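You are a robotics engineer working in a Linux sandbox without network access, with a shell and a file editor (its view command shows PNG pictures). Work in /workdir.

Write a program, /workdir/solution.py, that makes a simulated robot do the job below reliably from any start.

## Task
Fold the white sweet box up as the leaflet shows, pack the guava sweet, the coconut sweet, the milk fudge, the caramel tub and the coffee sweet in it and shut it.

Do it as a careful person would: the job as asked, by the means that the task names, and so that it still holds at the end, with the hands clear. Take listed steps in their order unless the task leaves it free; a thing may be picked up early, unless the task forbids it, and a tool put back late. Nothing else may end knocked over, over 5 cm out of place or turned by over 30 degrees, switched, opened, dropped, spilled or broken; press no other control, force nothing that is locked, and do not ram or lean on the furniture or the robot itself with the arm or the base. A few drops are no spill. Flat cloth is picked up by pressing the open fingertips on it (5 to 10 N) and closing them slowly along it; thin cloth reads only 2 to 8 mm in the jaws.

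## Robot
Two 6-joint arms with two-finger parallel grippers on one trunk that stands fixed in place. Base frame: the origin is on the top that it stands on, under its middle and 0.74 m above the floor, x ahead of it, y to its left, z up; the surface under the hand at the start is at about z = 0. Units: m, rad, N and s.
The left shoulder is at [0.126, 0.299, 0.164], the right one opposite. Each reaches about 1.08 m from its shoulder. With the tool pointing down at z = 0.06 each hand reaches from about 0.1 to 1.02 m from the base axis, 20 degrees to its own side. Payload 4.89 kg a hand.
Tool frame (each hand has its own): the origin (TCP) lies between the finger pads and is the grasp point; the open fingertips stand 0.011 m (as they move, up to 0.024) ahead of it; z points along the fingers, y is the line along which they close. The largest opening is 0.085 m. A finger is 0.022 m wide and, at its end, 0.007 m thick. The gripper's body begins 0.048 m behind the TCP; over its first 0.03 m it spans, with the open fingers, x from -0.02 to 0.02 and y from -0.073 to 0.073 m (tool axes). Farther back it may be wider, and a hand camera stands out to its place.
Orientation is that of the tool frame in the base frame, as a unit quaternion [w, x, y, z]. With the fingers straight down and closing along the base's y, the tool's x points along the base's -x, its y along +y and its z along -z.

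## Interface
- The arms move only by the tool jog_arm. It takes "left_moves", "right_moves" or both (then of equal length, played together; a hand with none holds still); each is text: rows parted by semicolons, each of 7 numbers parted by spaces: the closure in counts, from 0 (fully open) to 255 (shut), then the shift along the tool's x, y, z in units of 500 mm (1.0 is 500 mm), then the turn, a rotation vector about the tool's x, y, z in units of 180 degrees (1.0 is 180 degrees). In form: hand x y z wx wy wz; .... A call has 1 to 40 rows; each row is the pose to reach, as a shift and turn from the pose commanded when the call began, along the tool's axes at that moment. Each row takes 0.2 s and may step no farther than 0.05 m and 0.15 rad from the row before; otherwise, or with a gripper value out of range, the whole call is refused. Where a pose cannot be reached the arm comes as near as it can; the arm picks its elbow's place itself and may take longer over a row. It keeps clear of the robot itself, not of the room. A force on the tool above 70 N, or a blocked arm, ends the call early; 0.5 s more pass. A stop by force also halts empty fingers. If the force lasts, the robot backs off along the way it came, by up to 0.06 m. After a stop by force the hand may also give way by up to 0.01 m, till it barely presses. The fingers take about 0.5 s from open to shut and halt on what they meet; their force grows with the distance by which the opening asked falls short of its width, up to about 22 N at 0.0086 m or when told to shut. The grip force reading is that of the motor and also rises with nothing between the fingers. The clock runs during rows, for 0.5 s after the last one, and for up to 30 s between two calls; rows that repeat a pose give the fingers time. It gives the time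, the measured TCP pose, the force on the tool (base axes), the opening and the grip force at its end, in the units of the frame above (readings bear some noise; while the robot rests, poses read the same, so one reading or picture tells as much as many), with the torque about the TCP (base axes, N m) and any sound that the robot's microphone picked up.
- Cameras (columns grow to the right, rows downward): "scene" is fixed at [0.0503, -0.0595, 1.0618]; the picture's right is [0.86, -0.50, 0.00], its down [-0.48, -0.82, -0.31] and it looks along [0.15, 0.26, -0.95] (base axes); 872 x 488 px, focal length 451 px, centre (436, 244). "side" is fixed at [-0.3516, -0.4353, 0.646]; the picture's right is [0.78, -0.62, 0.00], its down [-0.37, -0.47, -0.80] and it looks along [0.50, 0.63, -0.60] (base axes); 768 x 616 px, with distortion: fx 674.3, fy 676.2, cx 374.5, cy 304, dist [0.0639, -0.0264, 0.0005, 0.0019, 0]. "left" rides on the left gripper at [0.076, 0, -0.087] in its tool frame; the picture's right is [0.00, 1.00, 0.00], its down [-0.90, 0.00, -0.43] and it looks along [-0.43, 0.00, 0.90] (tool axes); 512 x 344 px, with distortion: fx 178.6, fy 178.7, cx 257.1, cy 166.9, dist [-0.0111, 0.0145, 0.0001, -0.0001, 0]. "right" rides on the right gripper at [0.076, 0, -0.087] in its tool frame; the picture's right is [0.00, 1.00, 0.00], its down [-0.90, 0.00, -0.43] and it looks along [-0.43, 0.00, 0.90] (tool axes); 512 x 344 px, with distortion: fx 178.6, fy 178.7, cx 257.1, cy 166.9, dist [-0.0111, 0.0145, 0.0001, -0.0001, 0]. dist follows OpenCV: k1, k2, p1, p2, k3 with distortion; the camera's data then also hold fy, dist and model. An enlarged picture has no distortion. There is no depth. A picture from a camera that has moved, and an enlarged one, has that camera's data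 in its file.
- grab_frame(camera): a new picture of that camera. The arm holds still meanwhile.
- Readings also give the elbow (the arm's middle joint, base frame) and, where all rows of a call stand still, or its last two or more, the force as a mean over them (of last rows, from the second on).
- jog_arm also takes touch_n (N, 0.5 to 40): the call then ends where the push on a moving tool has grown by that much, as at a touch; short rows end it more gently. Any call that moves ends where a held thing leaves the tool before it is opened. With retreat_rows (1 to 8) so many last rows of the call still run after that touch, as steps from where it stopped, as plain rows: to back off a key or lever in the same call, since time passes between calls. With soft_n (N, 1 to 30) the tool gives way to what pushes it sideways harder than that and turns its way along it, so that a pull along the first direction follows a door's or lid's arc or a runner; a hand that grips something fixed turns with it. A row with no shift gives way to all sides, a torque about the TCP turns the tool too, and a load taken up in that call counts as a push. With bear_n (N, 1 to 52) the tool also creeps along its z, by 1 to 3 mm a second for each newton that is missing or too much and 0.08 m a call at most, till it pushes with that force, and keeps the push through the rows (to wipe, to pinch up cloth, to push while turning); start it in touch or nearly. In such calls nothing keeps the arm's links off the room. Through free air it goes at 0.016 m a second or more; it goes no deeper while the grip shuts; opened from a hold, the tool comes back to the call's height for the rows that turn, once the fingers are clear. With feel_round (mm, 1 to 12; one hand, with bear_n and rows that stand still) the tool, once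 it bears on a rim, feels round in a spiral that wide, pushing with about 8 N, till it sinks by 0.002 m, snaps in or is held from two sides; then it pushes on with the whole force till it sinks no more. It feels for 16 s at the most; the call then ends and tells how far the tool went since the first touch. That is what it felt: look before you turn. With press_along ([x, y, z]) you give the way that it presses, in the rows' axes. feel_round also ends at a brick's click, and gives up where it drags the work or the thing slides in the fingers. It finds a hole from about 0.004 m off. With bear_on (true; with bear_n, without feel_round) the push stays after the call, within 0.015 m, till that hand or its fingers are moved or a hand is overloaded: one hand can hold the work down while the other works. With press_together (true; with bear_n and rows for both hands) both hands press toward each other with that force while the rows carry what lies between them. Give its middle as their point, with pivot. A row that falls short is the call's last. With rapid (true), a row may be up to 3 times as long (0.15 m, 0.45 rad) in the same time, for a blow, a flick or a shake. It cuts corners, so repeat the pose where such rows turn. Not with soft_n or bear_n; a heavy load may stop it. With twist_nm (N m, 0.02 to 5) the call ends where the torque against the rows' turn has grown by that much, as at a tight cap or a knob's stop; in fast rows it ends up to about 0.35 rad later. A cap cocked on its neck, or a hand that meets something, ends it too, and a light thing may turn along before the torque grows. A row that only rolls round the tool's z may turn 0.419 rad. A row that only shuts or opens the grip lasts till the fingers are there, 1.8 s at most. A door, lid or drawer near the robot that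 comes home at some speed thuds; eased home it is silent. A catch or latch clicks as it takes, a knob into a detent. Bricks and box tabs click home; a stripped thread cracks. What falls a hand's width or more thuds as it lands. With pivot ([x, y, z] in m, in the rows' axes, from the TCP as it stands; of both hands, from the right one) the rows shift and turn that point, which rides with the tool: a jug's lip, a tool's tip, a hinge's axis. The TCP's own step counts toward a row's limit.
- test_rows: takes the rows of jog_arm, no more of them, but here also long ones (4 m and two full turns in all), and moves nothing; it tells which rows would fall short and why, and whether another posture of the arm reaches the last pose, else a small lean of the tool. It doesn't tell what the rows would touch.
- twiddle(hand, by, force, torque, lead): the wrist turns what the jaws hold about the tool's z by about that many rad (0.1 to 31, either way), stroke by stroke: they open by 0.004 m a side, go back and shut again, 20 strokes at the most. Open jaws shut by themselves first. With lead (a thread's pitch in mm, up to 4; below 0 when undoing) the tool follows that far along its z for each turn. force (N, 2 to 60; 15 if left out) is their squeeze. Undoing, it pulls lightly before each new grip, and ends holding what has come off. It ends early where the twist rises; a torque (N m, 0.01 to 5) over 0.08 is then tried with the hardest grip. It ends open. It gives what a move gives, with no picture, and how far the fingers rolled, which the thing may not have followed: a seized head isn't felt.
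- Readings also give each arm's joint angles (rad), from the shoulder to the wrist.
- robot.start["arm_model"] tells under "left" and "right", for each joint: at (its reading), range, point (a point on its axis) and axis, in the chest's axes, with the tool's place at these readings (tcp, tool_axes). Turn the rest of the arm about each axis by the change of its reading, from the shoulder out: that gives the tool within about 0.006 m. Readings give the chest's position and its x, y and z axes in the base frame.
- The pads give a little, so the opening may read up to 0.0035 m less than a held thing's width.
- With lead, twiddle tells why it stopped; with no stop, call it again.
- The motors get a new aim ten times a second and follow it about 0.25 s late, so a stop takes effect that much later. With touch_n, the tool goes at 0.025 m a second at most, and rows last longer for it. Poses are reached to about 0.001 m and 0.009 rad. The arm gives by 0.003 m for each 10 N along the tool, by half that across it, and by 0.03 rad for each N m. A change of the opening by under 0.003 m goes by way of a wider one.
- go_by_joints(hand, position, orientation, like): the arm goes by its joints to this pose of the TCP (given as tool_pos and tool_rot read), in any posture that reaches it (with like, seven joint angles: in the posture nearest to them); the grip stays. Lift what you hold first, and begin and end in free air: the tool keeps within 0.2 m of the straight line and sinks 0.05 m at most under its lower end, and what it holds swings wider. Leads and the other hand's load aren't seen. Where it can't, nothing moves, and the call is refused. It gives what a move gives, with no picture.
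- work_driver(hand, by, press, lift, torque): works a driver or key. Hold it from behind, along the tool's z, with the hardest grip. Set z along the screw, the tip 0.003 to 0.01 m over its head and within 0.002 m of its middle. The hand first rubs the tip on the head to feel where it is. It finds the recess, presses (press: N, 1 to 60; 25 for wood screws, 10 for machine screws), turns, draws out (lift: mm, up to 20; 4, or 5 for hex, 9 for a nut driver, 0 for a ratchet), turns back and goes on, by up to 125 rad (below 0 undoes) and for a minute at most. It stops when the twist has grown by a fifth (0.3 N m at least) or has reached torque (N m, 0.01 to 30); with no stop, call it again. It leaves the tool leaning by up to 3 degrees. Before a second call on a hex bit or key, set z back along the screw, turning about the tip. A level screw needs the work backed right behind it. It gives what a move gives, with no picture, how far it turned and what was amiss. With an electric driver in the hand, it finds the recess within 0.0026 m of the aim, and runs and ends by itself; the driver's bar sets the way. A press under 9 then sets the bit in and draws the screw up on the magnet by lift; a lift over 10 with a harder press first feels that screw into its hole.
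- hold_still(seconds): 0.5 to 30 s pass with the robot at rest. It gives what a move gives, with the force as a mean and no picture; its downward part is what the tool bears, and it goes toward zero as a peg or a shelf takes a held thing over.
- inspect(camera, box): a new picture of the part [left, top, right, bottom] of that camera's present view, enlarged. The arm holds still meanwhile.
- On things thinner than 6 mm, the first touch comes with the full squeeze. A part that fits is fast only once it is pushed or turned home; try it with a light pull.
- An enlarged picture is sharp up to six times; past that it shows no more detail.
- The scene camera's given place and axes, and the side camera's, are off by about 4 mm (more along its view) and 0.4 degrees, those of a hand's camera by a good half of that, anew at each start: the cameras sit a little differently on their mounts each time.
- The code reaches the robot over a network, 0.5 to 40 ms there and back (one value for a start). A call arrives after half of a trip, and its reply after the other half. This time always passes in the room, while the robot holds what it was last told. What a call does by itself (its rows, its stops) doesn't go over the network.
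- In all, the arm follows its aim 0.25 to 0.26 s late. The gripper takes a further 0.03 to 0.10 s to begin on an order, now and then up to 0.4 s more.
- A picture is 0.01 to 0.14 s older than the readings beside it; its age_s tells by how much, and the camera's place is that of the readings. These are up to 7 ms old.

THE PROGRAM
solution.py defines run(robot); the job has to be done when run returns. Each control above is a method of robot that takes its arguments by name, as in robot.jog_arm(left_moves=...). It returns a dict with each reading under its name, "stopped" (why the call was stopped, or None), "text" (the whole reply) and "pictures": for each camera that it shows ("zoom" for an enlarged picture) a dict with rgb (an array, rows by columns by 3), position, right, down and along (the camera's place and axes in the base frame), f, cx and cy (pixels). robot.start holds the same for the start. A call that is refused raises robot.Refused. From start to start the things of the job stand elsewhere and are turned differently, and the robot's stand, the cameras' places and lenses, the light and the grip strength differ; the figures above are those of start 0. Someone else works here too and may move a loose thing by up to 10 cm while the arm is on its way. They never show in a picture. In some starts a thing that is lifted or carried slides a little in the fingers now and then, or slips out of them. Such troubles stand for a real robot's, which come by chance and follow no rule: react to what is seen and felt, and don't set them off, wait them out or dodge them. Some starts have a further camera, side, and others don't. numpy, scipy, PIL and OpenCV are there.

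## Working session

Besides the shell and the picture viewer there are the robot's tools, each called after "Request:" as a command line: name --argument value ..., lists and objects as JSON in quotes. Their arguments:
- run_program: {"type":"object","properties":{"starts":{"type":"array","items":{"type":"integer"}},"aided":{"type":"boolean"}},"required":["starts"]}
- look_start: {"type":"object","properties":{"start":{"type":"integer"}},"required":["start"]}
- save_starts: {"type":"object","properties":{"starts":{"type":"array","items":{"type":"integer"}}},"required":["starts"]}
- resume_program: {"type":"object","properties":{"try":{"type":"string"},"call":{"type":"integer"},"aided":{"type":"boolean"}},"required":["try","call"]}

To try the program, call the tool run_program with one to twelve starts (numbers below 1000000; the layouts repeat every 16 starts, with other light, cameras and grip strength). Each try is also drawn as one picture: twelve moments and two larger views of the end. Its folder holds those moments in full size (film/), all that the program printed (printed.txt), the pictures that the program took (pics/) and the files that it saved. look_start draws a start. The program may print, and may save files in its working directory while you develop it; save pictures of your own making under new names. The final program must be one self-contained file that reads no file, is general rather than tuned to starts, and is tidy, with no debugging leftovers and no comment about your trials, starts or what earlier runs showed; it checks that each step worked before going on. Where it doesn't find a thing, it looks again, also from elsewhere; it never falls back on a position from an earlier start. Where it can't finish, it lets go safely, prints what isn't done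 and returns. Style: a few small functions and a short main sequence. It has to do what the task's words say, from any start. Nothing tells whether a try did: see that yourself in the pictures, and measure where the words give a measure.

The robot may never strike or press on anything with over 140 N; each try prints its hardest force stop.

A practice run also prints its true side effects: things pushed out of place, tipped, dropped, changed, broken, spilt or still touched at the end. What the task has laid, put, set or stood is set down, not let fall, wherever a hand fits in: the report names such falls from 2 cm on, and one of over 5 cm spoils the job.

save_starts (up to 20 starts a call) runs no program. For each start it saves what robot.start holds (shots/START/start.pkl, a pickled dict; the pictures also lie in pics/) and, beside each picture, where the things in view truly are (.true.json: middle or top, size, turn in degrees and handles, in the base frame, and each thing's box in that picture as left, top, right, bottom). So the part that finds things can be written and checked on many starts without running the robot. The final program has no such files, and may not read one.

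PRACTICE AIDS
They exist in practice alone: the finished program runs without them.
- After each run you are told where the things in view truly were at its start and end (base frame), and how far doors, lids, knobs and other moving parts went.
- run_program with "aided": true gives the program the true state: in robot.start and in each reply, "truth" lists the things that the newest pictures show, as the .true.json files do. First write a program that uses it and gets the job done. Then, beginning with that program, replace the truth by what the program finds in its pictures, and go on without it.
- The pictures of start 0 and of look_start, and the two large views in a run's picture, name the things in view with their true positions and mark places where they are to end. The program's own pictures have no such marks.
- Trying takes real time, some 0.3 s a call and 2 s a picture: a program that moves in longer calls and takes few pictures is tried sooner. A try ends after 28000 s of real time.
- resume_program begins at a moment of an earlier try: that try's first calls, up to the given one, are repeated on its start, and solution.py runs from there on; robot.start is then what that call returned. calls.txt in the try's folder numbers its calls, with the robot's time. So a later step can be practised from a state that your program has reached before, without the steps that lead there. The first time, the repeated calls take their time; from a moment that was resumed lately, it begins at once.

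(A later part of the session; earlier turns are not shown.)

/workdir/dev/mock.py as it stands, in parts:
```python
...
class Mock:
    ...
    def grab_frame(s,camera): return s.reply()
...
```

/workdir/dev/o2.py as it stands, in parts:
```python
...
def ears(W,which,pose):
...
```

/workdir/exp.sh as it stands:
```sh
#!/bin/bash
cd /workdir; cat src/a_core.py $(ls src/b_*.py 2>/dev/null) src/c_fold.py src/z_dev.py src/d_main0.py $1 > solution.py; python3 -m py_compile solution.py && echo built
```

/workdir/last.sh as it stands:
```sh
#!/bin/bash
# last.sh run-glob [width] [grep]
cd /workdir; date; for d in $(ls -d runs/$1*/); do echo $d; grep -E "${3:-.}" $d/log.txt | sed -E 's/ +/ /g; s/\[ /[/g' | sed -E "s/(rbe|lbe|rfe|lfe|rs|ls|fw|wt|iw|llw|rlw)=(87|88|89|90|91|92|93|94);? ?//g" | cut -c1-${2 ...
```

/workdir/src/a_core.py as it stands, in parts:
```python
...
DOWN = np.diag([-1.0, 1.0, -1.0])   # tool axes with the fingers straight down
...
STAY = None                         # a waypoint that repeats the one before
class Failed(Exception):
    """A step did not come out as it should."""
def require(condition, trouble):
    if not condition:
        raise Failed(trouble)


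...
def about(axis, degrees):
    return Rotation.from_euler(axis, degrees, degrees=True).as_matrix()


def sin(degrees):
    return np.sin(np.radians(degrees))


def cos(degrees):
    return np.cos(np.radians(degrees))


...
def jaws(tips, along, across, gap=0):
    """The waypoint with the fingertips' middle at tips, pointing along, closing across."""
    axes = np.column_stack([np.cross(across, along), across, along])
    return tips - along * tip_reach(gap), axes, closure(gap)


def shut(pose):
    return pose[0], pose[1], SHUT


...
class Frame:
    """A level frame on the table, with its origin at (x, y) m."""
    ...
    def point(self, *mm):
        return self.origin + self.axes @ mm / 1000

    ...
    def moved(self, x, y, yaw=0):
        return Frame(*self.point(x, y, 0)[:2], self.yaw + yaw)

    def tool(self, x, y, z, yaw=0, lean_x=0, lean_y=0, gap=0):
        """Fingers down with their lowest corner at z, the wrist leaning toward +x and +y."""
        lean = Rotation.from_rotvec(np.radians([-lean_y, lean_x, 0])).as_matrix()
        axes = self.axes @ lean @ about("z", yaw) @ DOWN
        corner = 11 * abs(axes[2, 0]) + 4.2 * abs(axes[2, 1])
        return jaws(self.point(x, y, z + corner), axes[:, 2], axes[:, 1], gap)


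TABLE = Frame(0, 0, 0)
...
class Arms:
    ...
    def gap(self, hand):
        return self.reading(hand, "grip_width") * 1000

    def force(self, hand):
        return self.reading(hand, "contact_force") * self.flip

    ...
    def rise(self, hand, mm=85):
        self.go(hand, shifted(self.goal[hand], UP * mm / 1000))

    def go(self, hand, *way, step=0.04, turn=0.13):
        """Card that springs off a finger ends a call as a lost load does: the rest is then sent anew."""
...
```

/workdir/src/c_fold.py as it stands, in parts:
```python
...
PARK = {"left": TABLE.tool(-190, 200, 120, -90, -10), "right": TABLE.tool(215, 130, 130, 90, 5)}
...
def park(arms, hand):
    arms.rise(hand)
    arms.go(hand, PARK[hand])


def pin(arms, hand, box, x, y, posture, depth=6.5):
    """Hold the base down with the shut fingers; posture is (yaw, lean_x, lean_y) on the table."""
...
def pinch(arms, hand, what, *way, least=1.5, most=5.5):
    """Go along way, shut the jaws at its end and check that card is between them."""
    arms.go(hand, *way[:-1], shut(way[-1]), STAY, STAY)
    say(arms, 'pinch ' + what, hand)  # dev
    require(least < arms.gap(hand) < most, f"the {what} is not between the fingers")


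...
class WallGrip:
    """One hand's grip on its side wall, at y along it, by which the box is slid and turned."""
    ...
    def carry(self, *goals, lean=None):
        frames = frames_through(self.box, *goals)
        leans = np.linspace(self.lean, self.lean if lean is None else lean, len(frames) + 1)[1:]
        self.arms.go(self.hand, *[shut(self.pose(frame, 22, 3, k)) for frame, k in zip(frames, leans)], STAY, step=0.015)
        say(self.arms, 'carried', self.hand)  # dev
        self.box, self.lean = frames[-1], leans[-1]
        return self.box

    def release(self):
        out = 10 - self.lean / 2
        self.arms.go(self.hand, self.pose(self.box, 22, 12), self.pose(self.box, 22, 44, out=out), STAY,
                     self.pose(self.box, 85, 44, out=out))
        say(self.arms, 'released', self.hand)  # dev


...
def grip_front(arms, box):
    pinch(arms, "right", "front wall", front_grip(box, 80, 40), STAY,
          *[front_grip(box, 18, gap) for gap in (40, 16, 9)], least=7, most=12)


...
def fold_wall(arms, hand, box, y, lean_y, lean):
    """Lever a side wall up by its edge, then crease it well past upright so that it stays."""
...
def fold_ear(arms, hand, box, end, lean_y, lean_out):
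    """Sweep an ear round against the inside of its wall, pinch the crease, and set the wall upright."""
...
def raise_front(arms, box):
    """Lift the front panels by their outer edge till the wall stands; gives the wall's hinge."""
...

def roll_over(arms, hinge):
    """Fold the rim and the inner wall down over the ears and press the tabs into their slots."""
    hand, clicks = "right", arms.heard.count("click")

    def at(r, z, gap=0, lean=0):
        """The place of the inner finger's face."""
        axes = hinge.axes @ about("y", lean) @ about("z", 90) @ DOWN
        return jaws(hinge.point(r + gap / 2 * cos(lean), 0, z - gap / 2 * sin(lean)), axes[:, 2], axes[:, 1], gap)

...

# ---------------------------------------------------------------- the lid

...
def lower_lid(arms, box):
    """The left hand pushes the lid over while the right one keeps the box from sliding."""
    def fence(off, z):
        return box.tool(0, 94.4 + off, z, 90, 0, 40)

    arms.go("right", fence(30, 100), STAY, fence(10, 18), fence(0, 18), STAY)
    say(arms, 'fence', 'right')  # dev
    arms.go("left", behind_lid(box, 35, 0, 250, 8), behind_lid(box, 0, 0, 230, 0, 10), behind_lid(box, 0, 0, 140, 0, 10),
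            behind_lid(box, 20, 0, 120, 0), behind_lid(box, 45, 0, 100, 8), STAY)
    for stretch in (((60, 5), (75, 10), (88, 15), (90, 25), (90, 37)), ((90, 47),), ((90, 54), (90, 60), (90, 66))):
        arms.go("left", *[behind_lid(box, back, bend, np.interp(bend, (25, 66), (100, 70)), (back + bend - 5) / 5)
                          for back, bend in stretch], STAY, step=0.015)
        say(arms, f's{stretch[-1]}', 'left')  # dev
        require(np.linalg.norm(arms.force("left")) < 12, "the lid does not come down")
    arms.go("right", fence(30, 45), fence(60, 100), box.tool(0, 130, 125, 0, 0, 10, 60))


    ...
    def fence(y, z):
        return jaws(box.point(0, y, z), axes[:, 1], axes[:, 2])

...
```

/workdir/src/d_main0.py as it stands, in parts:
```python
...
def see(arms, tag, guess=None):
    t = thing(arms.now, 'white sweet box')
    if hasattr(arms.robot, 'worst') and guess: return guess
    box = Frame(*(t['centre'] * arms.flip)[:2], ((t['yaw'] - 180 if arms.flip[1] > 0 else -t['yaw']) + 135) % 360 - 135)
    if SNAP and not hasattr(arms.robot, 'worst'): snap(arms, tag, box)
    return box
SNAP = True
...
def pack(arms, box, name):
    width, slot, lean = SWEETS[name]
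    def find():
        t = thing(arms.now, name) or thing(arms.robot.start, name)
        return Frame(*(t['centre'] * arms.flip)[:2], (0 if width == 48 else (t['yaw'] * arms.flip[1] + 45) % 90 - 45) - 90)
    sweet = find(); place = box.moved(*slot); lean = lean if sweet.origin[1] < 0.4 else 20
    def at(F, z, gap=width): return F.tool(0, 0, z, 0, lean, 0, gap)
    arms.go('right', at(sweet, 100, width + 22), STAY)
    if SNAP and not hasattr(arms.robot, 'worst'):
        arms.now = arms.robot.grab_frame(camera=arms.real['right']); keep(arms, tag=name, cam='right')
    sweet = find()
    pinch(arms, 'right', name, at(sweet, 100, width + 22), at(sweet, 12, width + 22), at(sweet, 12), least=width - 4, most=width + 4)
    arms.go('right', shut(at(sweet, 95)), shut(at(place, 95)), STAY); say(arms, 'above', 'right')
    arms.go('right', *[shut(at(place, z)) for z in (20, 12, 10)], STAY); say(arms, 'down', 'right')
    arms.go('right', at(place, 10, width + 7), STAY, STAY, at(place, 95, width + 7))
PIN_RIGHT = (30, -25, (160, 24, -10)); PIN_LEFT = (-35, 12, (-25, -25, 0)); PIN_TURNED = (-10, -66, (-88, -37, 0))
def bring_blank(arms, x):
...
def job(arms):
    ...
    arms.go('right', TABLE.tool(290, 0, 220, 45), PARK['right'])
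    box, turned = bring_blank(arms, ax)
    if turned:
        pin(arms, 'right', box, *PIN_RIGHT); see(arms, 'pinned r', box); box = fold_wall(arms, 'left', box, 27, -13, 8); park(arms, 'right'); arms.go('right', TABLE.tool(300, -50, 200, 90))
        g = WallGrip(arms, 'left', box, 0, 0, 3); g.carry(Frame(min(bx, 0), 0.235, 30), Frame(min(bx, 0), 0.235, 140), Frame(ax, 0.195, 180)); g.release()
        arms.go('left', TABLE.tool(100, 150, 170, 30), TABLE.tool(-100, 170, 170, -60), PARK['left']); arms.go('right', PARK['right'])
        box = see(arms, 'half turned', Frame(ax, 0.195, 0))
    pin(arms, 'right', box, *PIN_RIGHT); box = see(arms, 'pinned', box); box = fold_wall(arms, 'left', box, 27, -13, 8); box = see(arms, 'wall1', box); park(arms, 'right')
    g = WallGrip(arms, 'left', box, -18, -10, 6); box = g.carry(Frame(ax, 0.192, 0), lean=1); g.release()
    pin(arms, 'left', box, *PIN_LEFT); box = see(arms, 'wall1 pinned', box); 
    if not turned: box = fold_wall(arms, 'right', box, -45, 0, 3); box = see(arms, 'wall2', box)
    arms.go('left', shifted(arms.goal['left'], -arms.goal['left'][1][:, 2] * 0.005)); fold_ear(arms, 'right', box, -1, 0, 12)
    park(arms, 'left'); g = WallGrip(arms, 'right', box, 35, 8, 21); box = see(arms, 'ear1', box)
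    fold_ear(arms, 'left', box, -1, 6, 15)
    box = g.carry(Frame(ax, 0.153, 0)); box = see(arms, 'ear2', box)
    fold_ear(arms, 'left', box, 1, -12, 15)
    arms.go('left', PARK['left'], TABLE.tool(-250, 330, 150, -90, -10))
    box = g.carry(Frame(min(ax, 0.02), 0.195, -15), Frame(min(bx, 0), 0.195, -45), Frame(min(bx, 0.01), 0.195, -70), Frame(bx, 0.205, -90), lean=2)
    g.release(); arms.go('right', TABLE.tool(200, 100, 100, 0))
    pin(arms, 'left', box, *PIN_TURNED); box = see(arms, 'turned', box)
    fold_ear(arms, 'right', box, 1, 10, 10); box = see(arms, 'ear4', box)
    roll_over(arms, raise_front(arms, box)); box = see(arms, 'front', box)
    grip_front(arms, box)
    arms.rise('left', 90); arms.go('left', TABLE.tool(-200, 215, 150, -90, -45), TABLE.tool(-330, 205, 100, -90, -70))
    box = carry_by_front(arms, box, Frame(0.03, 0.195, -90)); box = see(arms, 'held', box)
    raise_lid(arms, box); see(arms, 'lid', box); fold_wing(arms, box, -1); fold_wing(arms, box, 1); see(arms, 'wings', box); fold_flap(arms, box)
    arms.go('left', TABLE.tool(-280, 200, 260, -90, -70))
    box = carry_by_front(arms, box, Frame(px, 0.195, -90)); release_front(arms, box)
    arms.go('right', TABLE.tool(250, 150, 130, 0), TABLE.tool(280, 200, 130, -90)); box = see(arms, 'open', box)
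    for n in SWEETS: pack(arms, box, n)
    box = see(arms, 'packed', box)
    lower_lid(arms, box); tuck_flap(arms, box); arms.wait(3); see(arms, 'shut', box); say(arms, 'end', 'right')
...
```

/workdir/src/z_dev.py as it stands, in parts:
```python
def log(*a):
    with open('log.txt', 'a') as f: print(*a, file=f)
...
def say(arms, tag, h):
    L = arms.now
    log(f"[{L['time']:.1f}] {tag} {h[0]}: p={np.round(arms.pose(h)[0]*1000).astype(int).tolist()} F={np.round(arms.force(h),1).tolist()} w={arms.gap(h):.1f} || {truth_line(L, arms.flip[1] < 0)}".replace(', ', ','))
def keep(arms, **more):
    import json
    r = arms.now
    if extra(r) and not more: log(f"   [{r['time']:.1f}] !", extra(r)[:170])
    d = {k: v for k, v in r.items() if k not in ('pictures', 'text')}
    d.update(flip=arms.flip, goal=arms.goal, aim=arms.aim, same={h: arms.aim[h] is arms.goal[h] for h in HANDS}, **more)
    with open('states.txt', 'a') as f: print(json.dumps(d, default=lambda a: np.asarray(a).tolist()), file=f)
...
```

```bash
cd /workdir; python3 - <<'E'
s=open('src/c_fold.py').read()
old=s[s.index("def roll_over(arms, hinge):"):s.index("# ---------------------------------------------------------------- the lid")]
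new='''def over_front(hinge, r, z, gap=0, lean=0):
    """The jaws across the front wall, with the inner finger's face at r from its hinge."""
    axes = hinge.axes @ about("y", lean) @ about("z", 90) @ DOWN
    return jaws(hinge.point(r + gap / 2 * cos(lean), 0, z - gap / 2 * sin(lean)), axes[:, 2], axes[:, 1], gap)


def roll_over(arms, hinge):
    """Fold the rim and the inner wall down over the ears."""
    hand = "right"
    arms.go(hand, *[over_front(hinge, *place) for place in ((10, 86), (-11, 84, 0, 8), (-27, 77, 0, 12))], STAY, step=0.01)
    say(arms, 'up', hand)  # dev
    arms.go(hand, *[over_front(hinge, -27, 77, gap, 12 - gap / 10) for gap in range(6, 49, 6)], STAY)
    for place in ((-33, 68.7, 48, 7), (-36.5, 56, 48, 6), (-35.6, 43.4, 42, 4), (-30.5, 32, 35, 2),
                  (-27, 22, 31), (-27, 13, 31), (-24, 6, 27)):
        arms.go(hand, over_front(hinge, *place), STAY, step=0.006)
        say(arms, f'at{place[1]}', hand)  # dev
        require(arms.force(hand)[2] < 22, "the inner wall does not go down")
    squeeze(arms, hinge)


def squeeze(arms, hinge):
    hand = "right"
    for middle, z in ((-7, 6), (-4, 6), (-2, 7), (0, 8), (0, 11), (1, 14)):     # the arm helps the inner finger
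        arms.go(hand, shut(over_front(hinge, middle - 5, z, 10)), STAY, STAY, STAY)
        say(arms, 'squeeze', hand)  # dev
        if arms.gap(hand) < 12:
            break
    require(arms.gap(hand) < 12, "the inner wall does not close on the ears")
    arms.go(hand, over_front(hinge, -8, z, 10), over_front(hinge, -18, z, 30), STAY, STAY, over_front(hinge, -18, 75, 30))
    say(arms, 'open', hand)  # dev


def lock_tabs(arms, hinge, clicks):
    """Press on the rim; if the tabs stick, draw the inner wall down between the sliding fingers."""
    hand = "right"
    for _ in range(3):
        arms.go(hand, *[hinge.tool(-5, 12, z, 90) for z in (75, 75, 75, 57)])
        for z in (52, 49, 46, 43):
            arms.go(hand, hinge.tool(-5, 12, z, 90), STAY, STAY)
            say(arms, f'rim{z}', hand)  # dev
        arms.rise(hand, 35)
        if arms.heard.count("click") >= clicks + 2:
            return
        places = ((75, 30), (75, 30), (20, 30), (20, 0), (20, 0), (20, 0), (17, 0), (15, 6), (13, 6), (12, 9), (12, 30), (12, 30), (75, 30))
        arms.go(hand, *[over_front(hinge, -3.5 - gap / 2, z, gap) for z, gap in places])
    raise Failed("the tabs do not click home")


'''
s=s.replace(old,new)
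s=s.replace("return box.tool(0, 94.4 + off, z, 90, 0, 40)","return box.tool(0, 94.4 + off, z, 90, 0, 38)")
s=s.replace('''arms.go("right", fence(30, 45), fence(60, 100), box.tool(0, 130, 125, 0, 0, 10, 60))''','''arms.go("right", fence(20, 40), fence(45, 100), box.tool(0, 130, 125, 0, 0, 10, 60))''')
open('src/c_fold.py','w').write(s)
s=open('src/d_main0.py').read()
old=s[s.index("    g = WallGrip(arms, 'left', box, -18, -10, 6)"):s.index("    g.release(); arms.go('right', TABLE.tool(200, 100, 100, 0))")]
new='''    g = WallGrip(arms, 'left', box, -18, -10, 6); box = g.carry(Frame(ax, 0.174, 0), lean=1); g.release()
    pin(arms, 'left', box, *PIN_LEFT); box = see(arms, 'wall1 pinned', box); 
    if not turned: box = fold_wall(arms, 'right', box, -45, 0, 3); box = see(arms, 'wall2', box)
    fold_ear(arms, 'right', box, -1, 0, 12)
    park(arms, 'left'); pin(arms, 'right', box, *PIN_EARS); box = see(arms, 'ear1', box)
    fold_ear(arms, 'left', box, -1, 10, 15); box = see(arms, 'ear2', box)
    fold_ear(arms, 'left', box, 1, -17, 15); box = see(arms, 'ear3', box)
    arms.go('left', PARK['left'], TABLE.tool(-250, 330, 150, -90, -10)); arms.rise('right'); arms.go('right', box.tool(91, 35, 100, 135, 10))
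    g = WallGrip(arms, 'right', box, 35, 8, 3)
    box = g.carry(Frame(min(ax, 0.02), 0.195, -15), Frame(min(bx, 0), 0.195, -45), Frame(min(bx, 0.01), 0.195, -70), Frame(bx, 0.205, -90), lean=2)
'''
s=s.replace(old,new).replace("PIN_LEFT = (","PIN_EARS = (48, 25, (180, 27, -5)); PIN_LEFT = (")
s=s.replace("roll_over(arms, raise_front(arms, box)); box","hinge = raise_front(arms, box); roll_over(arms, hinge); lock_tabs(arms, hinge, 0); box")
s=s.replace('''    grip_front(arms, box)
    arms.rise('left', 90); arms.go''','''    arms.rise('left', 90); grip_front(arms, box)
    arms.go''')
open('src/d_main0.py','w').write(s)
E
./exp.sh; LIM=0.038 python3 dev/mock.py 6 3 14 2>&1 | cut -c1-150; cat > dev/x1.py <<'E'
def job(arms):
    global SNAP; SNAP = False
    box = see(arms, 'x'); hinge = box.moved(12, 84, 90)
    arms.go('right', over_front(hinge, -24, 6, 27), STAY); say(arms, 'at6', 'right')
    squeeze(arms, hinge); lock_tabs(arms, hinge, 0)
E
./exp.sh dev/x1.py
```

```text
built
TIGHT 46 (0.035, 'cam/shoulder', 'left', 8, ((-0.074), (0.291), (0.036))) ['job:646', 'fold_ear:341']
TIGHT 55 (0.034, 'palm/bracket', 'right', 1, ((0.036), (0.103), (0.046))) ['job:650', 'release:254']
TIGHT 70 (0.037, 'w2/fore(o)', 'right', 5, ((0.109), (0.205), (0.115))) ['job:653', 'raise_front:367']
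TIGHT 89 (0.037, 'cam/bracket', 'right', 5, ((0.079), (0.157), (0.043))) ['job:654', 'grip_front:264', 'pinch:216']
TIGHT 127 (0.036, 'f2/leaf-0.5', 'right', 3, ((0.251), (0.079), (0.028))) ['job:661', 'pack:613', 'pinch:216']
TIGHT 132 (0.026, 'f2/leaf-0.5', 'right', 3, ((0.251), (-0.018), (0.034))) ['job:661', 'pack:613', 'pinch:216']
TIGHT 142 (0.032, 'f1/f2(o)', 'right', 4, ((0.13), (0.195), (0.123))) ['job:663', 'tuck_flap:527']
start 6 time 387 calls 157
TIGHT 46 (0.035, 'cam/shoulder', 'left', 8, ((-0.074), (0.291), (0.036))) ['job:646', 'fold_ear:341']
TIGHT 142 (0.032, 'f1/f2(o)', 'right', 4, ((0.13), (0.195), (0.123))) ['job:663', 'tuck_flap:527']
start 3 time 391 calls 157
TIGHT 20 (0.037, 'w1/base', 'right', 31, ((0.124), (-0.195), (0.047))) ['job:636', 'carry:247']
TIGHT 21 (0.037, 'w1/base', 'right', 0, ((0.124), (-0.195), (0.047))) ['job:636', 'release:254']
TIGHT 49 (0.037, 'f1/foot', 'right', 9, ((-0.067), (-0.063), (0.033))) ['job:645', 'fold_ear:341']
TIGHT 55 (0.034, 'cam/shoulder', 'right', 8, ((-0.072), (-0.291), (0.036))) ['job:646', 'fold_ear:341']
TIGHT 64 (0.034, 'palm/bracket', 'left', 1, ((0.036), (-0.103), (0.046))) ['job:650', 'release:254']
TIGHT 79 (0.037, 'w2/fore(o)', 'left', 5, ((0.11), (-0.205), (0.115))) ['job:653', 'raise_front:367']
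TIGHT 136 (0.032, 'f1/leaf-0.5', 'left', 3, ((0.268), (-0.225), (0.028))) ['job:661', 'pack:613', 'pinch:216']
TIGHT 141 (0.035, 'f1/leaf-0.5', 'left', 3, ((0.276), (-0.308), (0.034))) ['job:661', 'pack:613', 'pinch:216']
TIGHT 151 (0.032, 'f2/f1(o)', 'left', 4, ((0.13), (-0.195), (0.123))) ['job:663', 'tuck_flap:527']
start 14 time 418 calls 166
built
```

Request:
resume_program --try "046_start14" --call 92 --aided true

```text
start 14: the program ran to its end; ended at 233 s after 9 calls; force stops 0; side effects: sweet box is still touched; picture: runs/047_start14/film.png
truly, at the start (base frame, m): white sweet box middle [0.026, -0.148, 0.002], turned -179.0 degrees; guava sweet middle [0.244, 0.044, 0.018], turned -81.0 degrees; white sweet box inside top [0.026, -0.15, 0.003], turned -179.0 degrees; coconut sweet middle [0.252, -0.046, 0.018], turned -85.0 degrees; milk fudge middle [0.26, -0.136, 0.018], turned -91.0 degrees; caramel tub middle [0.268, -0.225, 0.018], turned -85.0 degrees; coffee sweet middle [0.277, -0.315, 0.018], turned -82.0 degrees; sweet box leaflet middle [0.44, -0.107, 0.133], turned -88.0 degrees; red sock middle [0.295, -0.603, 0.008], its own corners (two of the hem, then the upper outer ends) [[0.153, -0.571, 0.012], [0.289, -0.669, 0.008], [0.446, -0.591, 0.011], [0.418, -0.542, 0.016]], the middle of its top edge [0.266, -0.599, 0.006], 100% lying open; red sock middle [0.295, -0.599, 0.002], its own corners (two of the hem, then the upper outer ends) [[0.152, -0.567, 0.004], [0.289, -0.666, 0.002], [0.447, -0.588, 0.003], [0.417, -0.536, 0.006]], the middle of its top edge [0.266, -0.595, 0.001], 100% lying open; sweets board middle [0.26, -0.136, 0.005], turned -85.0 degrees; white sweet box left lid wing middle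 [0.135, -0.362, 0.002], turned to 0.0 degrees (shut 90.0, open 0.0); white sweet box left side middle [0.142, -0.146, 0.002], turned to 0.0 degrees (shut 90.0, open 0.0); white sweet box left front ear middle [0.14, -0.036, 0.002], turned to -0.0 degrees (shut 90.0, open 0.0)
truly, at the end (base frame, m): white sweet box middle [0.0, -0.204, 0.001], turned 90.0 degrees; guava sweet middle [0.244, 0.044, 0.018], turned -81.0 degrees; white sweet box inside top [-0.001, -0.204, 0.003], turned 90.0 degrees; coconut sweet middle [0.252, -0.046, 0.018], turned -85.0 degrees; milk fudge middle [0.26, -0.136, 0.018], turned -91.0 degrees; caramel tub middle [0.268, -0.225, 0.018], turned -85.0 degrees; coffee sweet middle [0.277, -0.315, 0.018], turned -82.0 degrees; white sweet box back wall middle [-0.108, -0.203, 0.001], turned to 0.2 degrees (shut 90.0, open 0.0); white sweet box wall top middle [0.081, -0.204, 0.051], turned to 88.8 degrees (shut 90.0, open 0.0); white sweet box left back ear middle [-0.08, -0.267, 0.026], turned to 90.6 degrees (shut 90.0, open 0.0); white sweet box right back ear middle [-0.08, -0.139, 0.026], turned to 91.0 degrees (shut 90.0, open 0.0); white sweet box inner wall middle [0.077, -0.204, 0.027], turned to 90.4 degrees (shut 90.0, open 0.0); white sweet box front wall middle [0.085, -0.204, 0.026], turned to 89.4 degrees (shut 90.0, open 0.0); white sweet box left front ear middle [0.081, -0.266, 0.026], turned to 89.6 degrees (shut 90.0, open 0.0); white sweet box right front ear middle [0.082, -0.142, 0.026], turned to 89.6 degrees (shut 90.0, open 0.0); white sweet box left side middle [0.0, -0.295, 0.026], turned to 90.1 degrees (shut 90.0, open 0.0)
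truly, parts that move: white sweet box left lid wing turns from 90 (shut) to 0 (open) degrees: 0 at the start, 0 to 0.1 on the way, 0.1 at the end; white sweet box left side turns from 90 (shut) to 0 (open) degrees: 0 at the start, 0 to 161.4 on the way, 90.1 at the end; white sweet box left front ear turns from 90 (shut) to 0 (open) degrees: -0 at the start, -78.9 to 172 on the way, 89.6 at the end; white sweet box inner wall turns from 90 (shut) to 0 (open) degrees: 0 at the start, 0 to 108.9 on the way, 90.4 at the end; white sweet box wall top turns from 90 (shut) to 0 (open) degrees: -0 at the start, -0 to 97.5 on the way, 88.8 at the end; white sweet box left back ear turns from 90 (shut) to 0 (open) degrees: 0 at the start, -78.9 to 172 on the way, 90.6 at the end; white sweet box back wall turns from 90 (shut) to 0 (open) degrees: -0 at the start, -0.3 to 2.4 on the way, 0.2 at the end; white sweet box lid turns from 90 (shut) to 0 (open) degrees: 0 at the start, -1.1 to 0 on the way, -1.1 at the end
```

```bash
cd /workdir; ./last.sh 047
```

```text
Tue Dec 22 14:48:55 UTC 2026
runs/047_start14/
restored /workdir/runs/046_start14/states.txt
[223.1] at6 r: p=[73,194,30] F=[-2.3,0.1,2.9] w=27.3 || BOX [0,204,1] -90 t0; iw=60; wt=97
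[224.4] squeeze r: p=[81,193,32] F=[10.1,-1.2,3.8] w=9.5 || BOX [0,204,1] -90 t0; iw=109; wt=71
[226.3] open r: p=[80,195,99] F=[0.6,0.2,-0.8] w=30.0 || BOX [0,204,1] -90 t0; iw=100; wt=79
 [228.8] ! heard: click, click
[228.8] rim52 r: p=[78,206,76] F=[1.0,-0.3,2.1] w=0.1 || BOX [0,204,1] -90 t0; iw=98; wt=82
[229.9] rim49 r: p=[77,206,76] F=[1.8,-0.8,6.5] w=0.1 || BOX [0,204,1] -90 t0; iw=97; wt=82
[231.0] rim46 r: p=[77,206,76] F=[1.0,-0.7,13.2] w=0.1 || BOX [0,204,1] -90 t0; iw=97; wt=82
[232.2] rim43 r: p=[78,206,76] F=[-0.6,-3.1,20.0] w=0.1 || BOX [0,204,1] -90 t0; 
```

```bash
cd /workdir; python3 - <<'E'
s=open('src/d_main0.py').read()
old=s[s.index("    arms.go('right', at(sweet, 100, width + 22), STAY)"):s.index("    arms.go('right', shut(at(sweet, 95))")]
new='''    for z in (100, 100, 38, 38, 38):
        arms.go('right', at(sweet, z, width + 22), STAY)
        if SNAP and not hasattr(arms.robot, 'worst'):
            arms.now = arms.robot.grab_frame(camera=arms.real['right']); keep(arms, tag=name, cam='right')
        old, sweet = sweet, find()
        if np.linalg.norm(old.origin - sweet.origin) > 0.004: log('MOVED', name, old.origin, sweet.origin, z); arms.go('right', at(old, 100, width + 22), at(sweet, 100, width + 22))
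        elif z < 50: break
    pinch(arms, 'right', name, at(sweet, 38, width + 22), at(sweet, 12, width + 22), at(sweet, 12), least=width - 4, most=width + 4)
'''
s=s.replace(old,new).replace("for z in (100, 100, 38, 38, 38)","for z in (100, 38, 38, 38)")
s=s.replace("say(arms, 'above', 'right')","say(arms, 'above', 'right'); SNAP and not hasattr(arms.robot, 'worst') and (setattr(arms, 'now', arms.robot.grab_frame(camera=arms.real['right'])), keep(arms, tag='above ' + name, cam='right'))")
open('src/d_main0.py','w').write(s)
E
./exp.sh; LIM=0.026 python3 dev/mock.py 3 2>&1 | cut -c1-150
```

```text
built
start 3 time 394 calls 162
```

Request:
run_program --starts '[0,1,2,3,9,10]' --aided true

```text
start 0: the program ran to its end; ended at 101 s after 43 calls; force stops 0; side effects: sweet box is still touched; picture: runs/048_start0/film.png
truly, at the start (base frame, m): white sweet box middle [0.09, 0.171, 0.002], turned 170.0 degrees; guava sweet middle [0.292, -0.143, 0.018], turned 91.0 degrees; white sweet box inside top [0.09, 0.169, 0.003], turned 170.0 degrees; coconut sweet middle [0.297, -0.053, 0.018], turned 87.0 degrees; milk fudge middle [0.301, 0.037, 0.018], turned 81.0 degrees; caramel tub middle [0.306, 0.127, 0.018], turned 87.0 degrees; coffee sweet middle [0.311, 0.217, 0.018], turned 90.0 degrees; sweet box leaflet middle [0.523, 0.116, 0.133], turned -101.0 degrees; yellow face cloth middle [0.356, 0.613, 0.02], its own corners [[0.258, 0.627, 0.003], [0.335, 0.555, 0.003], [0.529, 0.632, 0.003], [0.325, 0.723, 0.005]], 34% lying open; sweets board middle [0.301, 0.037, 0.005], turned 87.0 degrees; white sweet box left back ear middle [0.186, 0.045, 0.002], turned to 0.0 degrees (shut 90.0, open 0.0); white sweet box left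 side middle [0.204, 0.152, 0.002], turned to 0.0 degrees (shut 90.0, open 0.0); white sweet box left lid wing middle [0.158, -0.059, 0.002], turned to 0.0 degrees (shut 90.0, open 0.0); white sweet box left front ear middle [0.223, 0.26, 0.002], turned to -0.0 degrees (shut 90.0, open 0.0)
truly, at the end (base frame, m): white sweet box middle [0.031, 0.176, 0.002], turned 180.0 degrees; guava sweet middle [0.292, -0.143, 0.018], turned 91.0 degrees; white sweet box inside top [0.031, 0.174, 0.003], turned 180.0 degrees; coconut sweet middle [0.297, -0.053, 0.018], turned 87.0 degrees; milk fudge middle [0.301, 0.037, 0.018], turned 81.0 degrees; caramel tub middle [0.306, 0.127, 0.018], turned 87.0 degrees; coffee sweet middle [0.311, 0.217, 0.018], turned 90.0 degrees; white sweet box right side middle [-0.061, 0.177, 0.026], turned to 89.0 degrees (shut 90.0, open 0.0); white sweet box left back ear middle [0.146, 0.067, 0.002], turned to 0.2 degrees (shut 90.0, open 0.0); white sweet box left side middle [0.147, 0.175, 0.002], turned to 0.0 degrees (shut 90.0, open 0.0); white sweet box back wall middle [0.03, 0.067, 0.002], turned to 0.1 degrees (shut 90.0, open 0.0); white sweet box front wall middle [0.032, 0.285, 0.002], turned to 0.1 degrees (shut 90.0, open 0.0); white sweet box right front ear middle [-0.081, 0.278, 0.026], turned to -43.9 degrees (shut 90.0, open 0.0); white sweet box right back ear middle [-0.081, 0.076, 0.026], turned to -43.9 degrees (shut 90.0, open 0.0); white sweet box wall top middle [0.032, 0.313, 0.002], turned to -0.0 degrees (shut 90.0, open 0.0); white sweet box inner wall middle [0.032, 0.34, 0.002], turned to -0.0 degrees (shut 90.0, open 0.0)
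truly, parts that move: white sweet box left back ear turns from 90 (shut) to 0 (open) degrees: 0 at the start, 0 to 0.2 on the way, 0.2 at the end; white sweet box left side turns from 90 (shut) to 0 (open) degrees: 0 at the start, 0 to 0.4 on the way, 0 at the end; white sweet box left lid wing turns from 90 (shut) to 0 (open) degrees: 0 at the start, 0 to 0 on the way, 0 at the end; white sweet box left front ear turns from 90 (shut) to 0 (open) degrees: -0 at the start, -0 to -0 on the way, 0 at the end; white sweet box lid flap turns from 90 (shut) to 0 (open) degrees: 0 at the start, 0 to 0 on the way, 0 at the end; white sweet box lid turns from 90 (shut) to 0 (open) degrees: 0 at the start, -0.1 to 0 on the way, -0.1 at the end; white sweet box front wall turns from 90 (shut) to 0 (open) degrees: -0 at the start, -0 to 0.3 on the way, 0.1 at the end; white sweet box right side turns from 90 (shut) to 0 (open) degrees: 0 at the start, -0.1 to 161 on the way, 89 at the end
FAILED an ear is not folded in

start 1: the program ran to its end; ended at 192 s after 81 calls; force stops 0; side effects: sweet box is still touched; sweet box inner is still touched; picture: runs/048_start1/film.png
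truly, at the start (base frame, m): white sweet box middle [0.097, 0.189, 0.002], turned 177.0 degrees; guava sweet middle [0.315, 0.298, 0.018], turned -89.0 degrees; white sweet box inside top [0.097, 0.188, 0.003], turned 177.0 degrees; coconut sweet middle [0.311, 0.208, 0.018], turned -93.0 degrees; milk fudge middle [0.307, 0.118, 0.018], turned -99.0 degrees; caramel tub middle [0.302, 0.028, 0.018], turned -93.0 degrees; coffee sweet middle [0.298, -0.062, 0.018], turned -90.0 degrees; sweet box leaflet middle [0.509, 0.083, 0.133], turned -88.0 degrees; yellow face cloth middle [0.356, 0.613, 0.02], its own corners [[0.258, 0.627, 0.003], [0.335, 0.555, 0.003], [0.529, 0.632, 0.003], [0.325, 0.723, 0.005]], 34% lying open; sweets board middle [0.307, 0.118, 0.005], turned -93.0 degrees; white sweet box left back ear middle [0.208, 0.076, 0.002], turned to 0.0 degrees (shut 90.0, open 0.0); white sweet box left lid wing middle [0.193, -0.031, 0.002], turned to 0.0 degrees (shut 90.0, open 0.0); white sweet box left side middle [0.213, 0.184, 0.002], turned to 0.0 degrees (shut 90.0, open 0.0)
truly, at the end (base frame, m): white sweet box middle [0.039, 0.202, 0.001], turned 90.0 degrees; guava sweet middle [0.315, 0.298, 0.018], turned -89.0 degrees; white sweet box inside top [0.037, 0.202, 0.003], turned 90.0 degrees; coconut sweet middle [0.311, 0.208, 0.018], turned -93.0 degrees; milk fudge middle [0.307, 0.118, 0.018], turned -99.0 degrees; caramel tub middle [0.302, 0.028, 0.018], turned -93.0 degrees; coffee sweet middle [0.298, -0.062, 0.018], turned -90.0 degrees; white sweet box inner wall middle [0.203, 0.201, 0.002], turned to 0.0 degrees (shut 90.0, open 0.0); white sweet box back wall middle [-0.07, 0.203, 0.002], turned to 0.3 degrees (shut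 90.0, open 0.0); white sweet box wall top middle [0.175, 0.202, 0.002], turned to 0.0 degrees (shut 90.0, open 0.0); white sweet box right back ear middle [-0.041, 0.267, 0.027], turned to 91.5 degrees (shut 90.0, open 0.0); white sweet box front wall middle [0.147, 0.202, 0.002], turned to -0.1 degrees (shut 90.0, open 0.0); white sweet box left back ear middle [-0.041, 0.139, 0.025], turned to 92.1 degrees (shut 90.0, open 0.0); white sweet box left front ear middle [0.118, 0.14, 0.025], turned to 91.3 degrees (shut 90.0, open 0.0); white sweet box right side middle [0.039, 0.295, 0.026], turned to 87.7 degrees (shut 90.0, open 0.0); white sweet box right front ear middle [0.118, 0.265, 0.027], turned to 94.1 degrees (shut 90.0, open 0.0)
truly, parts that move: white sweet box left back ear turns from 90 (shut) to 0 (open) degrees: 0 at the start, -78.9 to 172 on the way, 92.1 at the end; white sweet box left lid wing turns from 90 (shut) to 0 (open) degrees: 0 at the start, 0 to 0.1 on the way, 0 at the end; white sweet box left side turns from 90 (shut) to 0 (open) degrees: 0 at the start, 0 to 161.2 on the way, 91.9 at the end; white sweet box lid flap turns from 90 (shut) to 0 (open) degrees: 0 at the start, 0 to 0 on the way, 0 at the end; white sweet box lid turns from 90 (shut) to 0 (open) degrees: 0 at the start, -1.1 to 0 on the way, -1.1 at the end; white sweet box left front ear turns from 90 (shut) to 0 (open) degrees: -0 at the start, -78.9 to 172 on the way, 91.3 at the end; white sweet box front wall turns from 90 (shut) to 0 (open) degrees: -0 at the start, -0.1 to 0.1 on the way, -0.1 at the end; white sweet box right side turns from 90 (shut) to 0 (open) degrees: 0 at the start, 0 to 161.4 on the way, 87.7 at the end
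FAILED the panel's edge is not felt

start 2: the program ran to its end; ended at 237 s after 107 calls; force stops 0; side effects: sweet box is still touched; picture: runs/048_start2/film.png
truly, at the start (base frame, m): white sweet box middle [0.011, 0.196, 0.002], turned 162.0 degrees; guava sweet middle [0.248, 0.346, 0.018], turned -84.0 degrees; white sweet box inside top [0.011, 0.194, 0.003], turned 162.0 degrees; coconut sweet middle [0.251, 0.256, 0.018], turned -88.0 degrees; milk fudge middle [0.254, 0.166, 0.018], turned -94.0 degrees; caramel tub middle [0.257, 0.076, 0.018], turned -88.0 degrees; coffee sweet middle [0.259, -0.014, 0.018], turned -85.0 degrees; sweet box leaflet middle [0.437, 0.12, 0.133], turned -93.0 degrees; sweets board middle [0.254, 0.166, 0.005], turned -88.0 degrees; yellow face cloth middle [0.306, 0.663, 0.02], its own corners [[0.208, 0.677, 0.003], [0.285, 0.605, 0.003], [0.479, 0.682, 0.003], [0.275, 0.773, 0.005]], 34% lying open; white sweet box left side middle [0.122, 0.159, 0.002], turned to 0.0 degrees (shut 90.0, open 0.0); white sweet box left back ear middle [0.088, 0.057, 0.002], turned to 0.0 degrees (shut 90.0, open 0.0); white sweet box left front ear middle [0.156, 0.264, 0.002], turned to -0.0 degrees (shut 90.0, open 0.0); white sweet box left lid wing middle [0.045, -0.042, 0.002], turned to 0.0 degrees (shut 90.0, open 0.0)
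truly, at the end (base frame, m): white sweet box middle [0.0, 0.203, 0.001], turned 90.0 degrees; guava sweet middle [0.248, 0.346, 0.018], turned -84.0 degrees; white sweet box inside top [-0.001, 0.203, 0.003], turned 90.0 degrees; coconut sweet middle [0.251, 0.256, 0.018], turned -88.0 degrees; milk fudge middle [0.254, 0.166, 0.018], turned -94.0 degrees; caramel tub middle [0.257, 0.076, 0.018], turned -88.0 degrees; coffee sweet middle [0.259, -0.014, 0.018], turned -85.0 degrees; white sweet box back wall middle [-0.108, 0.203, 0.001], turned to 0.2 degrees (shut 90.0, open 0.0); white sweet box right back ear middle [-0.079, 0.268, 0.026], turned to 91.8 degrees (shut 90.0, open 0.0); white sweet box left back ear middle [-0.079, 0.139, 0.026], turned to 92.2 degrees (shut 90.0, open 0.0); white sweet box left front ear middle [0.08, 0.141, 0.026], turned to 92.2 degrees (shut 90.0, open 0.0); white sweet box right front ear middle [0.08, 0.266, 0.027], turned to 91.8 degrees (shut 90.0, open 0.0); white sweet box front wall middle [0.109, 0.203, 0.002], turned to -0.0 degrees (shut 90.0, open 0.0); white sweet box wall top middle [0.137, 0.203, 0.002], turned to 0.0 degrees (shut 90.0, open 0.0); white sweet box right side middle [0.0, 0.295, 0.026], turned to 88.9 degrees (shut 90.0, open 0.0); white sweet box inner wall middle [0.164, 0.203, 0.002], turned to -0.0 degrees (shut 90.0, open 0.0)
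truly, parts that move: white sweet box left side turns from 90 (shut) to 0 (open) degrees: 0 at the start, 0 to 160.8 on the way, 89.6 at the end; white sweet box left back ear turns from 90 (shut) to 0 (open) degrees: 0 at the start, -78.4 to 172 on the way, 92.2 at the end; white sweet box left front ear turns from 90 (shut) to 0 (open) degrees: -0 at the start, -78.5 to 172 on the way, 92.2 at the end; white sweet box left lid wing turns from 90 (shut) to 0 (open) degrees: 0 at the start, 0 to 0 on the way, 0 at the end; white sweet box front wall turns from 90 (shut) to 0 (open) degrees: -0 at the start, -0.1 to 0.2 on the way, -0 at the end; white sweet box wall top turns from 90 (shut) to 0 (open) degrees: -0 at the start, -0 to -0 on the way, 0 at the end; white sweet box right back ear turns from 90 (shut) to 0 (open) degrees: 0 at the start, -78.9 to 172 on the way, 91.8 at the end; white sweet box right side turns from 90 (shut) to 0 (open) degrees: -0 at the start, -0 to 161.6 on the way, 88.9 at the end
FAILED the tabs do not click home

start 3: the program ran to its end; ended at 388 s after 162 calls; force stops 0; side effects: sweet box front is still touched; sweet box lid is still touched; picture: runs/048_start3/film.png
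truly, at the start (base frame, m): white sweet box middle [0.107, 0.16, 0.002], turned 172.0 degrees; guava sweet middle [0.331, 0.303, 0.018], turned -87.0 degrees; white sweet box inside top [0.107, 0.159, 0.003], turned 172.0 degrees; coconut sweet middle [0.329, 0.213, 0.018], turned -91.0 degrees; milk fudge middle [0.327, 0.123, 0.018], turned -97.0 degrees; caramel tub middle [0.324, 0.033, 0.018], turned -91.0 degrees; coffee sweet middle [0.322, -0.057, 0.018], turned -88.0 degrees; sweet box leaflet middle [0.529, 0.156, 0.133], turned -90.0 degrees; yellow face cloth middle [0.356, 0.613, 0.02], its own corners [[0.258, 0.627, 0.003], [0.335, 0.555, 0.003], [0.529, 0.632, 0.003], [0.325, 0.723, 0.005]], 34% lying open; sweets board middle [0.327, 0.123, 0.005], turned -91.0 degrees; white sweet box left side middle [0.223, 0.144, 0.002], turned to 0.0 degrees (shut 90.0, open 0.0); white sweet box left back ear middle [0.207, 0.037, 0.002], turned to 0.0 degrees (shut 90.0, open 0.0); white sweet box left front ear middle [0.238, 0.253, 0.002], turned to -0.0 degrees (shut 90.0, open 0.0); white sweet box left lid wing middle [0.182, -0.068, 0.002], turned to 0.0 degrees (shut 90.0, open 0.0)
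truly, at the end (base frame, m): white sweet box middle [0.078, 0.19, 0.001], turned 90.0 degrees; guava sweet middle [0.108, 0.225, 0.012], turned -90.0 degrees; white sweet box inside top [0.076, 0.19, 0.003], turned 90.0 degrees; coconut sweet middle [0.047, 0.247, 0.011], turned -92.0 degrees; milk fudge middle [0.047, 0.196, 0.011], turned -89.0 degrees; caramel tub middle [0.047, 0.142, 0.012], turned -92.0 degrees; coffee sweet middle [0.108, 0.166, 0.011], turned -90.0 degrees; white sweet box lid middle [0.047, 0.19, 0.11], turned to 40.9 degrees (shut 90.0, open 0.0); white sweet box wall top middle [0.159, 0.19, 0.051], turned to 89.9 degrees (shut 90.0, open 0.0); white sweet box front wall middle [0.162, 0.19, 0.026], turned to 89.4 degrees (shut 90.0, open 0.0); white sweet box inner wall middle [0.155, 0.19, 0.026], turned to 89.3 degrees (shut 90.0, open 0.0); white sweet box right front ear middle [0.159, 0.252, 0.026], turned to 89.6 degrees (shut 90.0, open 0.0); white sweet box left front ear middle [0.159, 0.129, 0.025], turned to 89.6 degrees (shut 90.0, open 0.0); white sweet box right lid wing middle [0.063, 0.279, 0.1], turned to 82.6 degrees (shut 90.0, open 0.0); white sweet box lid flap middle [0.119, 0.19, 0.166], turned to 55.2 degrees (shut 90.0, open 0.0); white sweet box left lid wing middle [0.063, 0.101, 0.1], turned to 84.8 degrees (shut 90.0, open 0.0)
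truly, parts that move: white sweet box left side turns from 90 (shut) to 0 (open) degrees: 0 at the start, 0 to 161.3 on the way, 91.5 at the end; white sweet box left back ear turns from 90 (shut) to 0 (open) degrees: 0 at the start, -78.9 to 172 on the way, 91.2 at the end; white sweet box left front ear turns from 90 (shut) to 0 (open) degrees: -0 at the start, -78.9 to 172 on the way, 89.6 at the end; white sweet box left lid wing turns from 90 (shut) to 0 (open) degrees: 0 at the start, 0 to 143.5 on the way, 84.8 at the end; white sweet box lid flap turns from 90 (shut) to 0 (open) degrees: 0 at the start, -56.2 to 98.9 on the way, 55.2 at the end; white sweet box lid turns from 90 (shut) to 0 (open) degrees: 0 at the start, -2.1 to 40.9 on the way, 40.9 at the end; white sweet box back wall turns from 90 (shut) to 0 (open) degrees: -0 at the start, -0.7 to 35.6 on the way, 35.6 at the end; white sweet box front wall turns from 90 (shut) to 0 (open) degrees: -0 at the start, -0 to 90.6 on the way, 89.4 at the end
FAILED the lid does not come down

start 9: the program ran to its end; ended at 412 s after 164 calls; force stops 0; side effects: sweet box front is still touched; sweet box lid is still touched; picture: runs/048_start9/film.png
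truly, at the start (base frame, m): white sweet box middle [0.047, -0.157, 0.002], turned 180.0 degrees; guava sweet middle [0.281, 0.044, 0.018], turned -88.0 degrees; white sweet box inside top [0.047, -0.158, 0.003], turned 180.0 degrees; coconut sweet middle [0.278, -0.046, 0.018], turned -92.0 degrees; milk fudge middle [0.275, -0.136, 0.018], turned -98.0 degrees; caramel tub middle [0.271, -0.226, 0.018], turned -92.0 degrees; coffee sweet middle [0.268, -0.316, 0.018], turned -89.0 degrees; sweet box leaflet middle [0.44, -0.148, 0.133], turned -89.0 degrees; sweets board middle [0.275, -0.136, 0.005], turned -92.0 degrees; red sock middle [0.294, -0.603, 0.008], its own corners (two of the hem, then the upper outer ends) [[0.153, -0.571, 0.012], [0.289, -0.669, 0.008], [0.446, -0.591, 0.011], [0.418, -0.542, 0.016]], the middle of its top edge [0.266, -0.599, 0.006], 100% lying open; red sock middle [0.294, -0.599, 0.002], its own corners (two of the hem, then the upper outer ends) [[0.152, -0.567, 0.004], [0.289, -0.666, 0.002], [0.447, -0.588, 0.003], [0.417, -0.536, 0.006]], the middle of its top edge [0.266, -0.595, 0.001], 100% lying open; white sweet box left front ear middle [0.163, -0.048, 0.002], turned to -0.0 degrees (shut 90.0, open 0.0); white sweet box left side middle [0.163, -0.158, 0.002], turned to 0.0 degrees (shut 90.0, open 0.0); white sweet box left back ear middle [0.162, -0.266, 0.002], turned to 0.0 degrees (shut 90.0, open 0.0)
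truly, at the end (base frame, m): white sweet box middle [0.078, -0.192, 0.001], turned 90.0 degrees; guava sweet middle [0.109, -0.225, 0.012], turned -91.0 degrees; coconut sweet middle [0.047, -0.246, 0.011], turned -93.0 degrees; milk fudge middle [0.048, -0.194, 0.011], turned -90.0 degrees; caramel tub middle [0.048, -0.143, 0.012], turned -93.0 degrees; coffee sweet middle [0.108, -0.164, 0.011], turned -90.0 degrees; white sweet box lid middle [0.048, -0.192, 0.11], turned to 41.1 degrees (shut 90.0, open 0.0); white sweet box wall top middle [0.159, -0.193, 0.05], turned to 92.4 degrees (shut 90.0, open 0.0); white sweet box front wall middle [0.163, -0.193, 0.026], turned to 89.5 degrees (shut 90.0, open 0.0); white sweet box inner wall middle [0.156, -0.193, 0.026], turned to 86.8 degrees (shut 90.0, open 0.0); white sweet box left front ear middle [0.159, -0.254, 0.025], turned to 89.6 degrees (shut 90.0, open 0.0); white sweet box right front ear middle [0.16, -0.131, 0.026], turned to 89.6 degrees (shut 90.0, open 0.0); white sweet box left lid wing middle [0.063, -0.281, 0.099], turned to 82.7 degrees (shut 90.0, open 0.0); white sweet box lid flap middle [0.12, -0.192, 0.166], turned to 55.3 degrees (shut 90.0, open 0.0); white sweet box right lid wing middle [0.064, -0.104, 0.099], turned to 86.3 degrees (shut 90.0, open 0.0); white sweet box back wall middle [-0.005, -0.191, 0.026], turned to 90.6 degrees (shut 90.0, open 0.0)
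truly, parts that move: white sweet box left front ear turns from 90 (shut) to 0 (open) degrees: -0 at the start, -78.9 to 172 on the way, 89.6 at the end; white sweet box left side turns from 90 (shut) to 0 (open) degrees: 0 at the start, 0 to 161.4 on the way, 91.5 at the end; white sweet box left back ear turns from 90 (shut) to 0 (open) degrees: 0 at the start, -78.9 to 172 on the way, 92.1 at the end; white sweet box inner wall turns from 90 (shut) to 0 (open) degrees: 0 at the start, 0 to 109 on the way, 86.8 at the end; white sweet box wall top turns from 90 (shut) to 0 (open) degrees: -0 at the start, -0 to 98.3 on the way, 92.4 at the end; white sweet box front wall turns from 90 (shut) to 0 (open) degrees: -0 at the start, -0.1 to 90.6 on the way, 89.5 at the end; white sweet box left lid wing turns from 90 (shut) to 0 (open) degrees: 0 at the start, -0.1 to 140.8 on the way, 82.7 at the end; white sweet box back wall turns from 90 (shut) to 0 (open) degrees: -0 at the start, -0.2 to 90.6 on the way, 90.6 at the end
FAILED the lid does not come down

start 10: the program ran to its end; ended at 392 s after 161 calls; force stops 0; side effects: sweet box front is still touched; sweet box lid is still touched; picture: runs/048_start10/film.png
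truly, at the start (base frame, m): white sweet box middle [0.114, 0.175, 0.002], turned 179.0 degrees; guava sweet middle [0.315, 0.35, 0.018], turned -86.0 degrees; white sweet box inside top [0.114, 0.173, 0.003], turned 179.0 degrees; coconut sweet middle [0.315, 0.26, 0.018], turned -90.0 degrees; milk fudge middle [0.315, 0.17, 0.018], turned -96.0 degrees; caramel tub middle [0.315, 0.08, 0.018], turned -90.0 degrees; coffee sweet middle [0.315, -0.01, 0.018], turned -87.0 degrees; sweet box leaflet middle [0.511, 0.136, 0.133], turned -93.0 degrees; yellow face cloth middle [0.356, 0.663, 0.02], its own corners [[0.258, 0.677, 0.003], [0.335, 0.605, 0.003], [0.529, 0.682, 0.003], [0.325, 0.773, 0.005]], 34% lying open; sweets board middle [0.315, 0.17, 0.005], turned -90.0 degrees; white sweet box left back ear middle [0.228, 0.065, 0.002], turned to 0.0 degrees (shut 90.0, open 0.0); white sweet box left side middle [0.23, 0.173, 0.002], turned to 0.0 degrees (shut 90.0, open 0.0); white sweet box left lid wing middle [0.217, -0.042, 0.002], turned to 0.0 degrees (shut 90.0, open 0.0); white sweet box left front ear middle [0.231, 0.283, 0.002], turned to -0.0 degrees (shut 90.0, open 0.0); white sweet box back wall middle [0.112, 0.066, 0.002], turned to -0.0 degrees (shut 90.0, open 0.0); white sweet box lid middle [0.111, -0.038, 0.002], turned to 0.0 degrees (shut 90.0, open 0.0)
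truly, at the end (base frame, m): white sweet box middle [0.078, 0.192, 0.001], turned 91.0 degrees; guava sweet middle [0.108, 0.223, 0.012], turned -89.0 degrees; white sweet box inside top [0.076, 0.192, 0.003], turned 91.0 degrees; coconut sweet middle [0.046, 0.247, 0.011], turned -92.0 degrees; milk fudge middle [0.046, 0.194, 0.011], turned -90.0 degrees; caramel tub middle [0.047, 0.142, 0.012], turned -89.0 degrees; coffee sweet middle [0.107, 0.165, 0.012], turned -90.0 degrees; white sweet box lid middle [0.048, 0.192, 0.109], turned to 41.3 degrees (shut 90.0, open 0.0); white sweet box front wall middle [0.162, 0.193, 0.026], turned to 89.4 degrees (shut 90.0, open 0.0); white sweet box wall top middle [0.159, 0.193, 0.051], turned to 89.2 degrees (shut 90.0, open 0.0); white sweet box inner wall middle [0.155, 0.193, 0.027], turned to 89.9 degrees (shut 90.0, open 0.0); white sweet box right front ear middle [0.158, 0.256, 0.027], turned to 89.6 degrees (shut 90.0, open 0.0); white sweet box left front ear middle [0.16, 0.131, 0.026], turned to 89.6 degrees (shut 90.0, open 0.0); white sweet box right lid wing middle [0.063, 0.282, 0.099], turned to 80.4 degrees (shut 90.0, open 0.0); white sweet box lid flap middle [0.121, 0.193, 0.165], turned to 54.9 degrees (shut 90.0, open 0.0); white sweet box left lid wing middle [0.065, 0.104, 0.099], turned to 86.7 degrees (shut 90.0, open 0.0)
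truly, parts that move: white sweet box left back ear turns from 90 (shut) to 0 (open) degrees: 0 at the start, -78.9 to 172 on the way, 92 at the end; white sweet box left side turns from 90 (shut) to 0 (open) degrees: 0 at the start, 0 to 161.2 on the way, 90.5 at the end; white sweet box left lid wing turns from 90 (shut) to 0 (open) degrees: 0 at the start, 0 to 145.3 on the way, 86.7 at the end; white sweet box left front ear turns from 90 (shut) to 0 (open) degrees: -0 at the start, -78.9 to 172 on the way, 89.6 at the end; white sweet box back wall turns from 90 (shut) to 0 (open) degrees: -0 at the start, -0.4 to 34.8 on the way, 34.6 at the end; white sweet box lid turns from 90 (shut) to 0 (open) degrees: 0 at the start, -1.3 to 41.3 on the way, 41.3 at the end; white sweet box lid flap turns from 90 (shut) to 0 (open) degrees: 0 at the start, -51.6 to 98.5 on the way, 54.9 at the end; white sweet box right lid wing turns from 90 (shut) to 0 (open) degrees: 0 at the start, 0 to 141.1 on the way, 80.4 at the end
FAILED the lid does not come down
```

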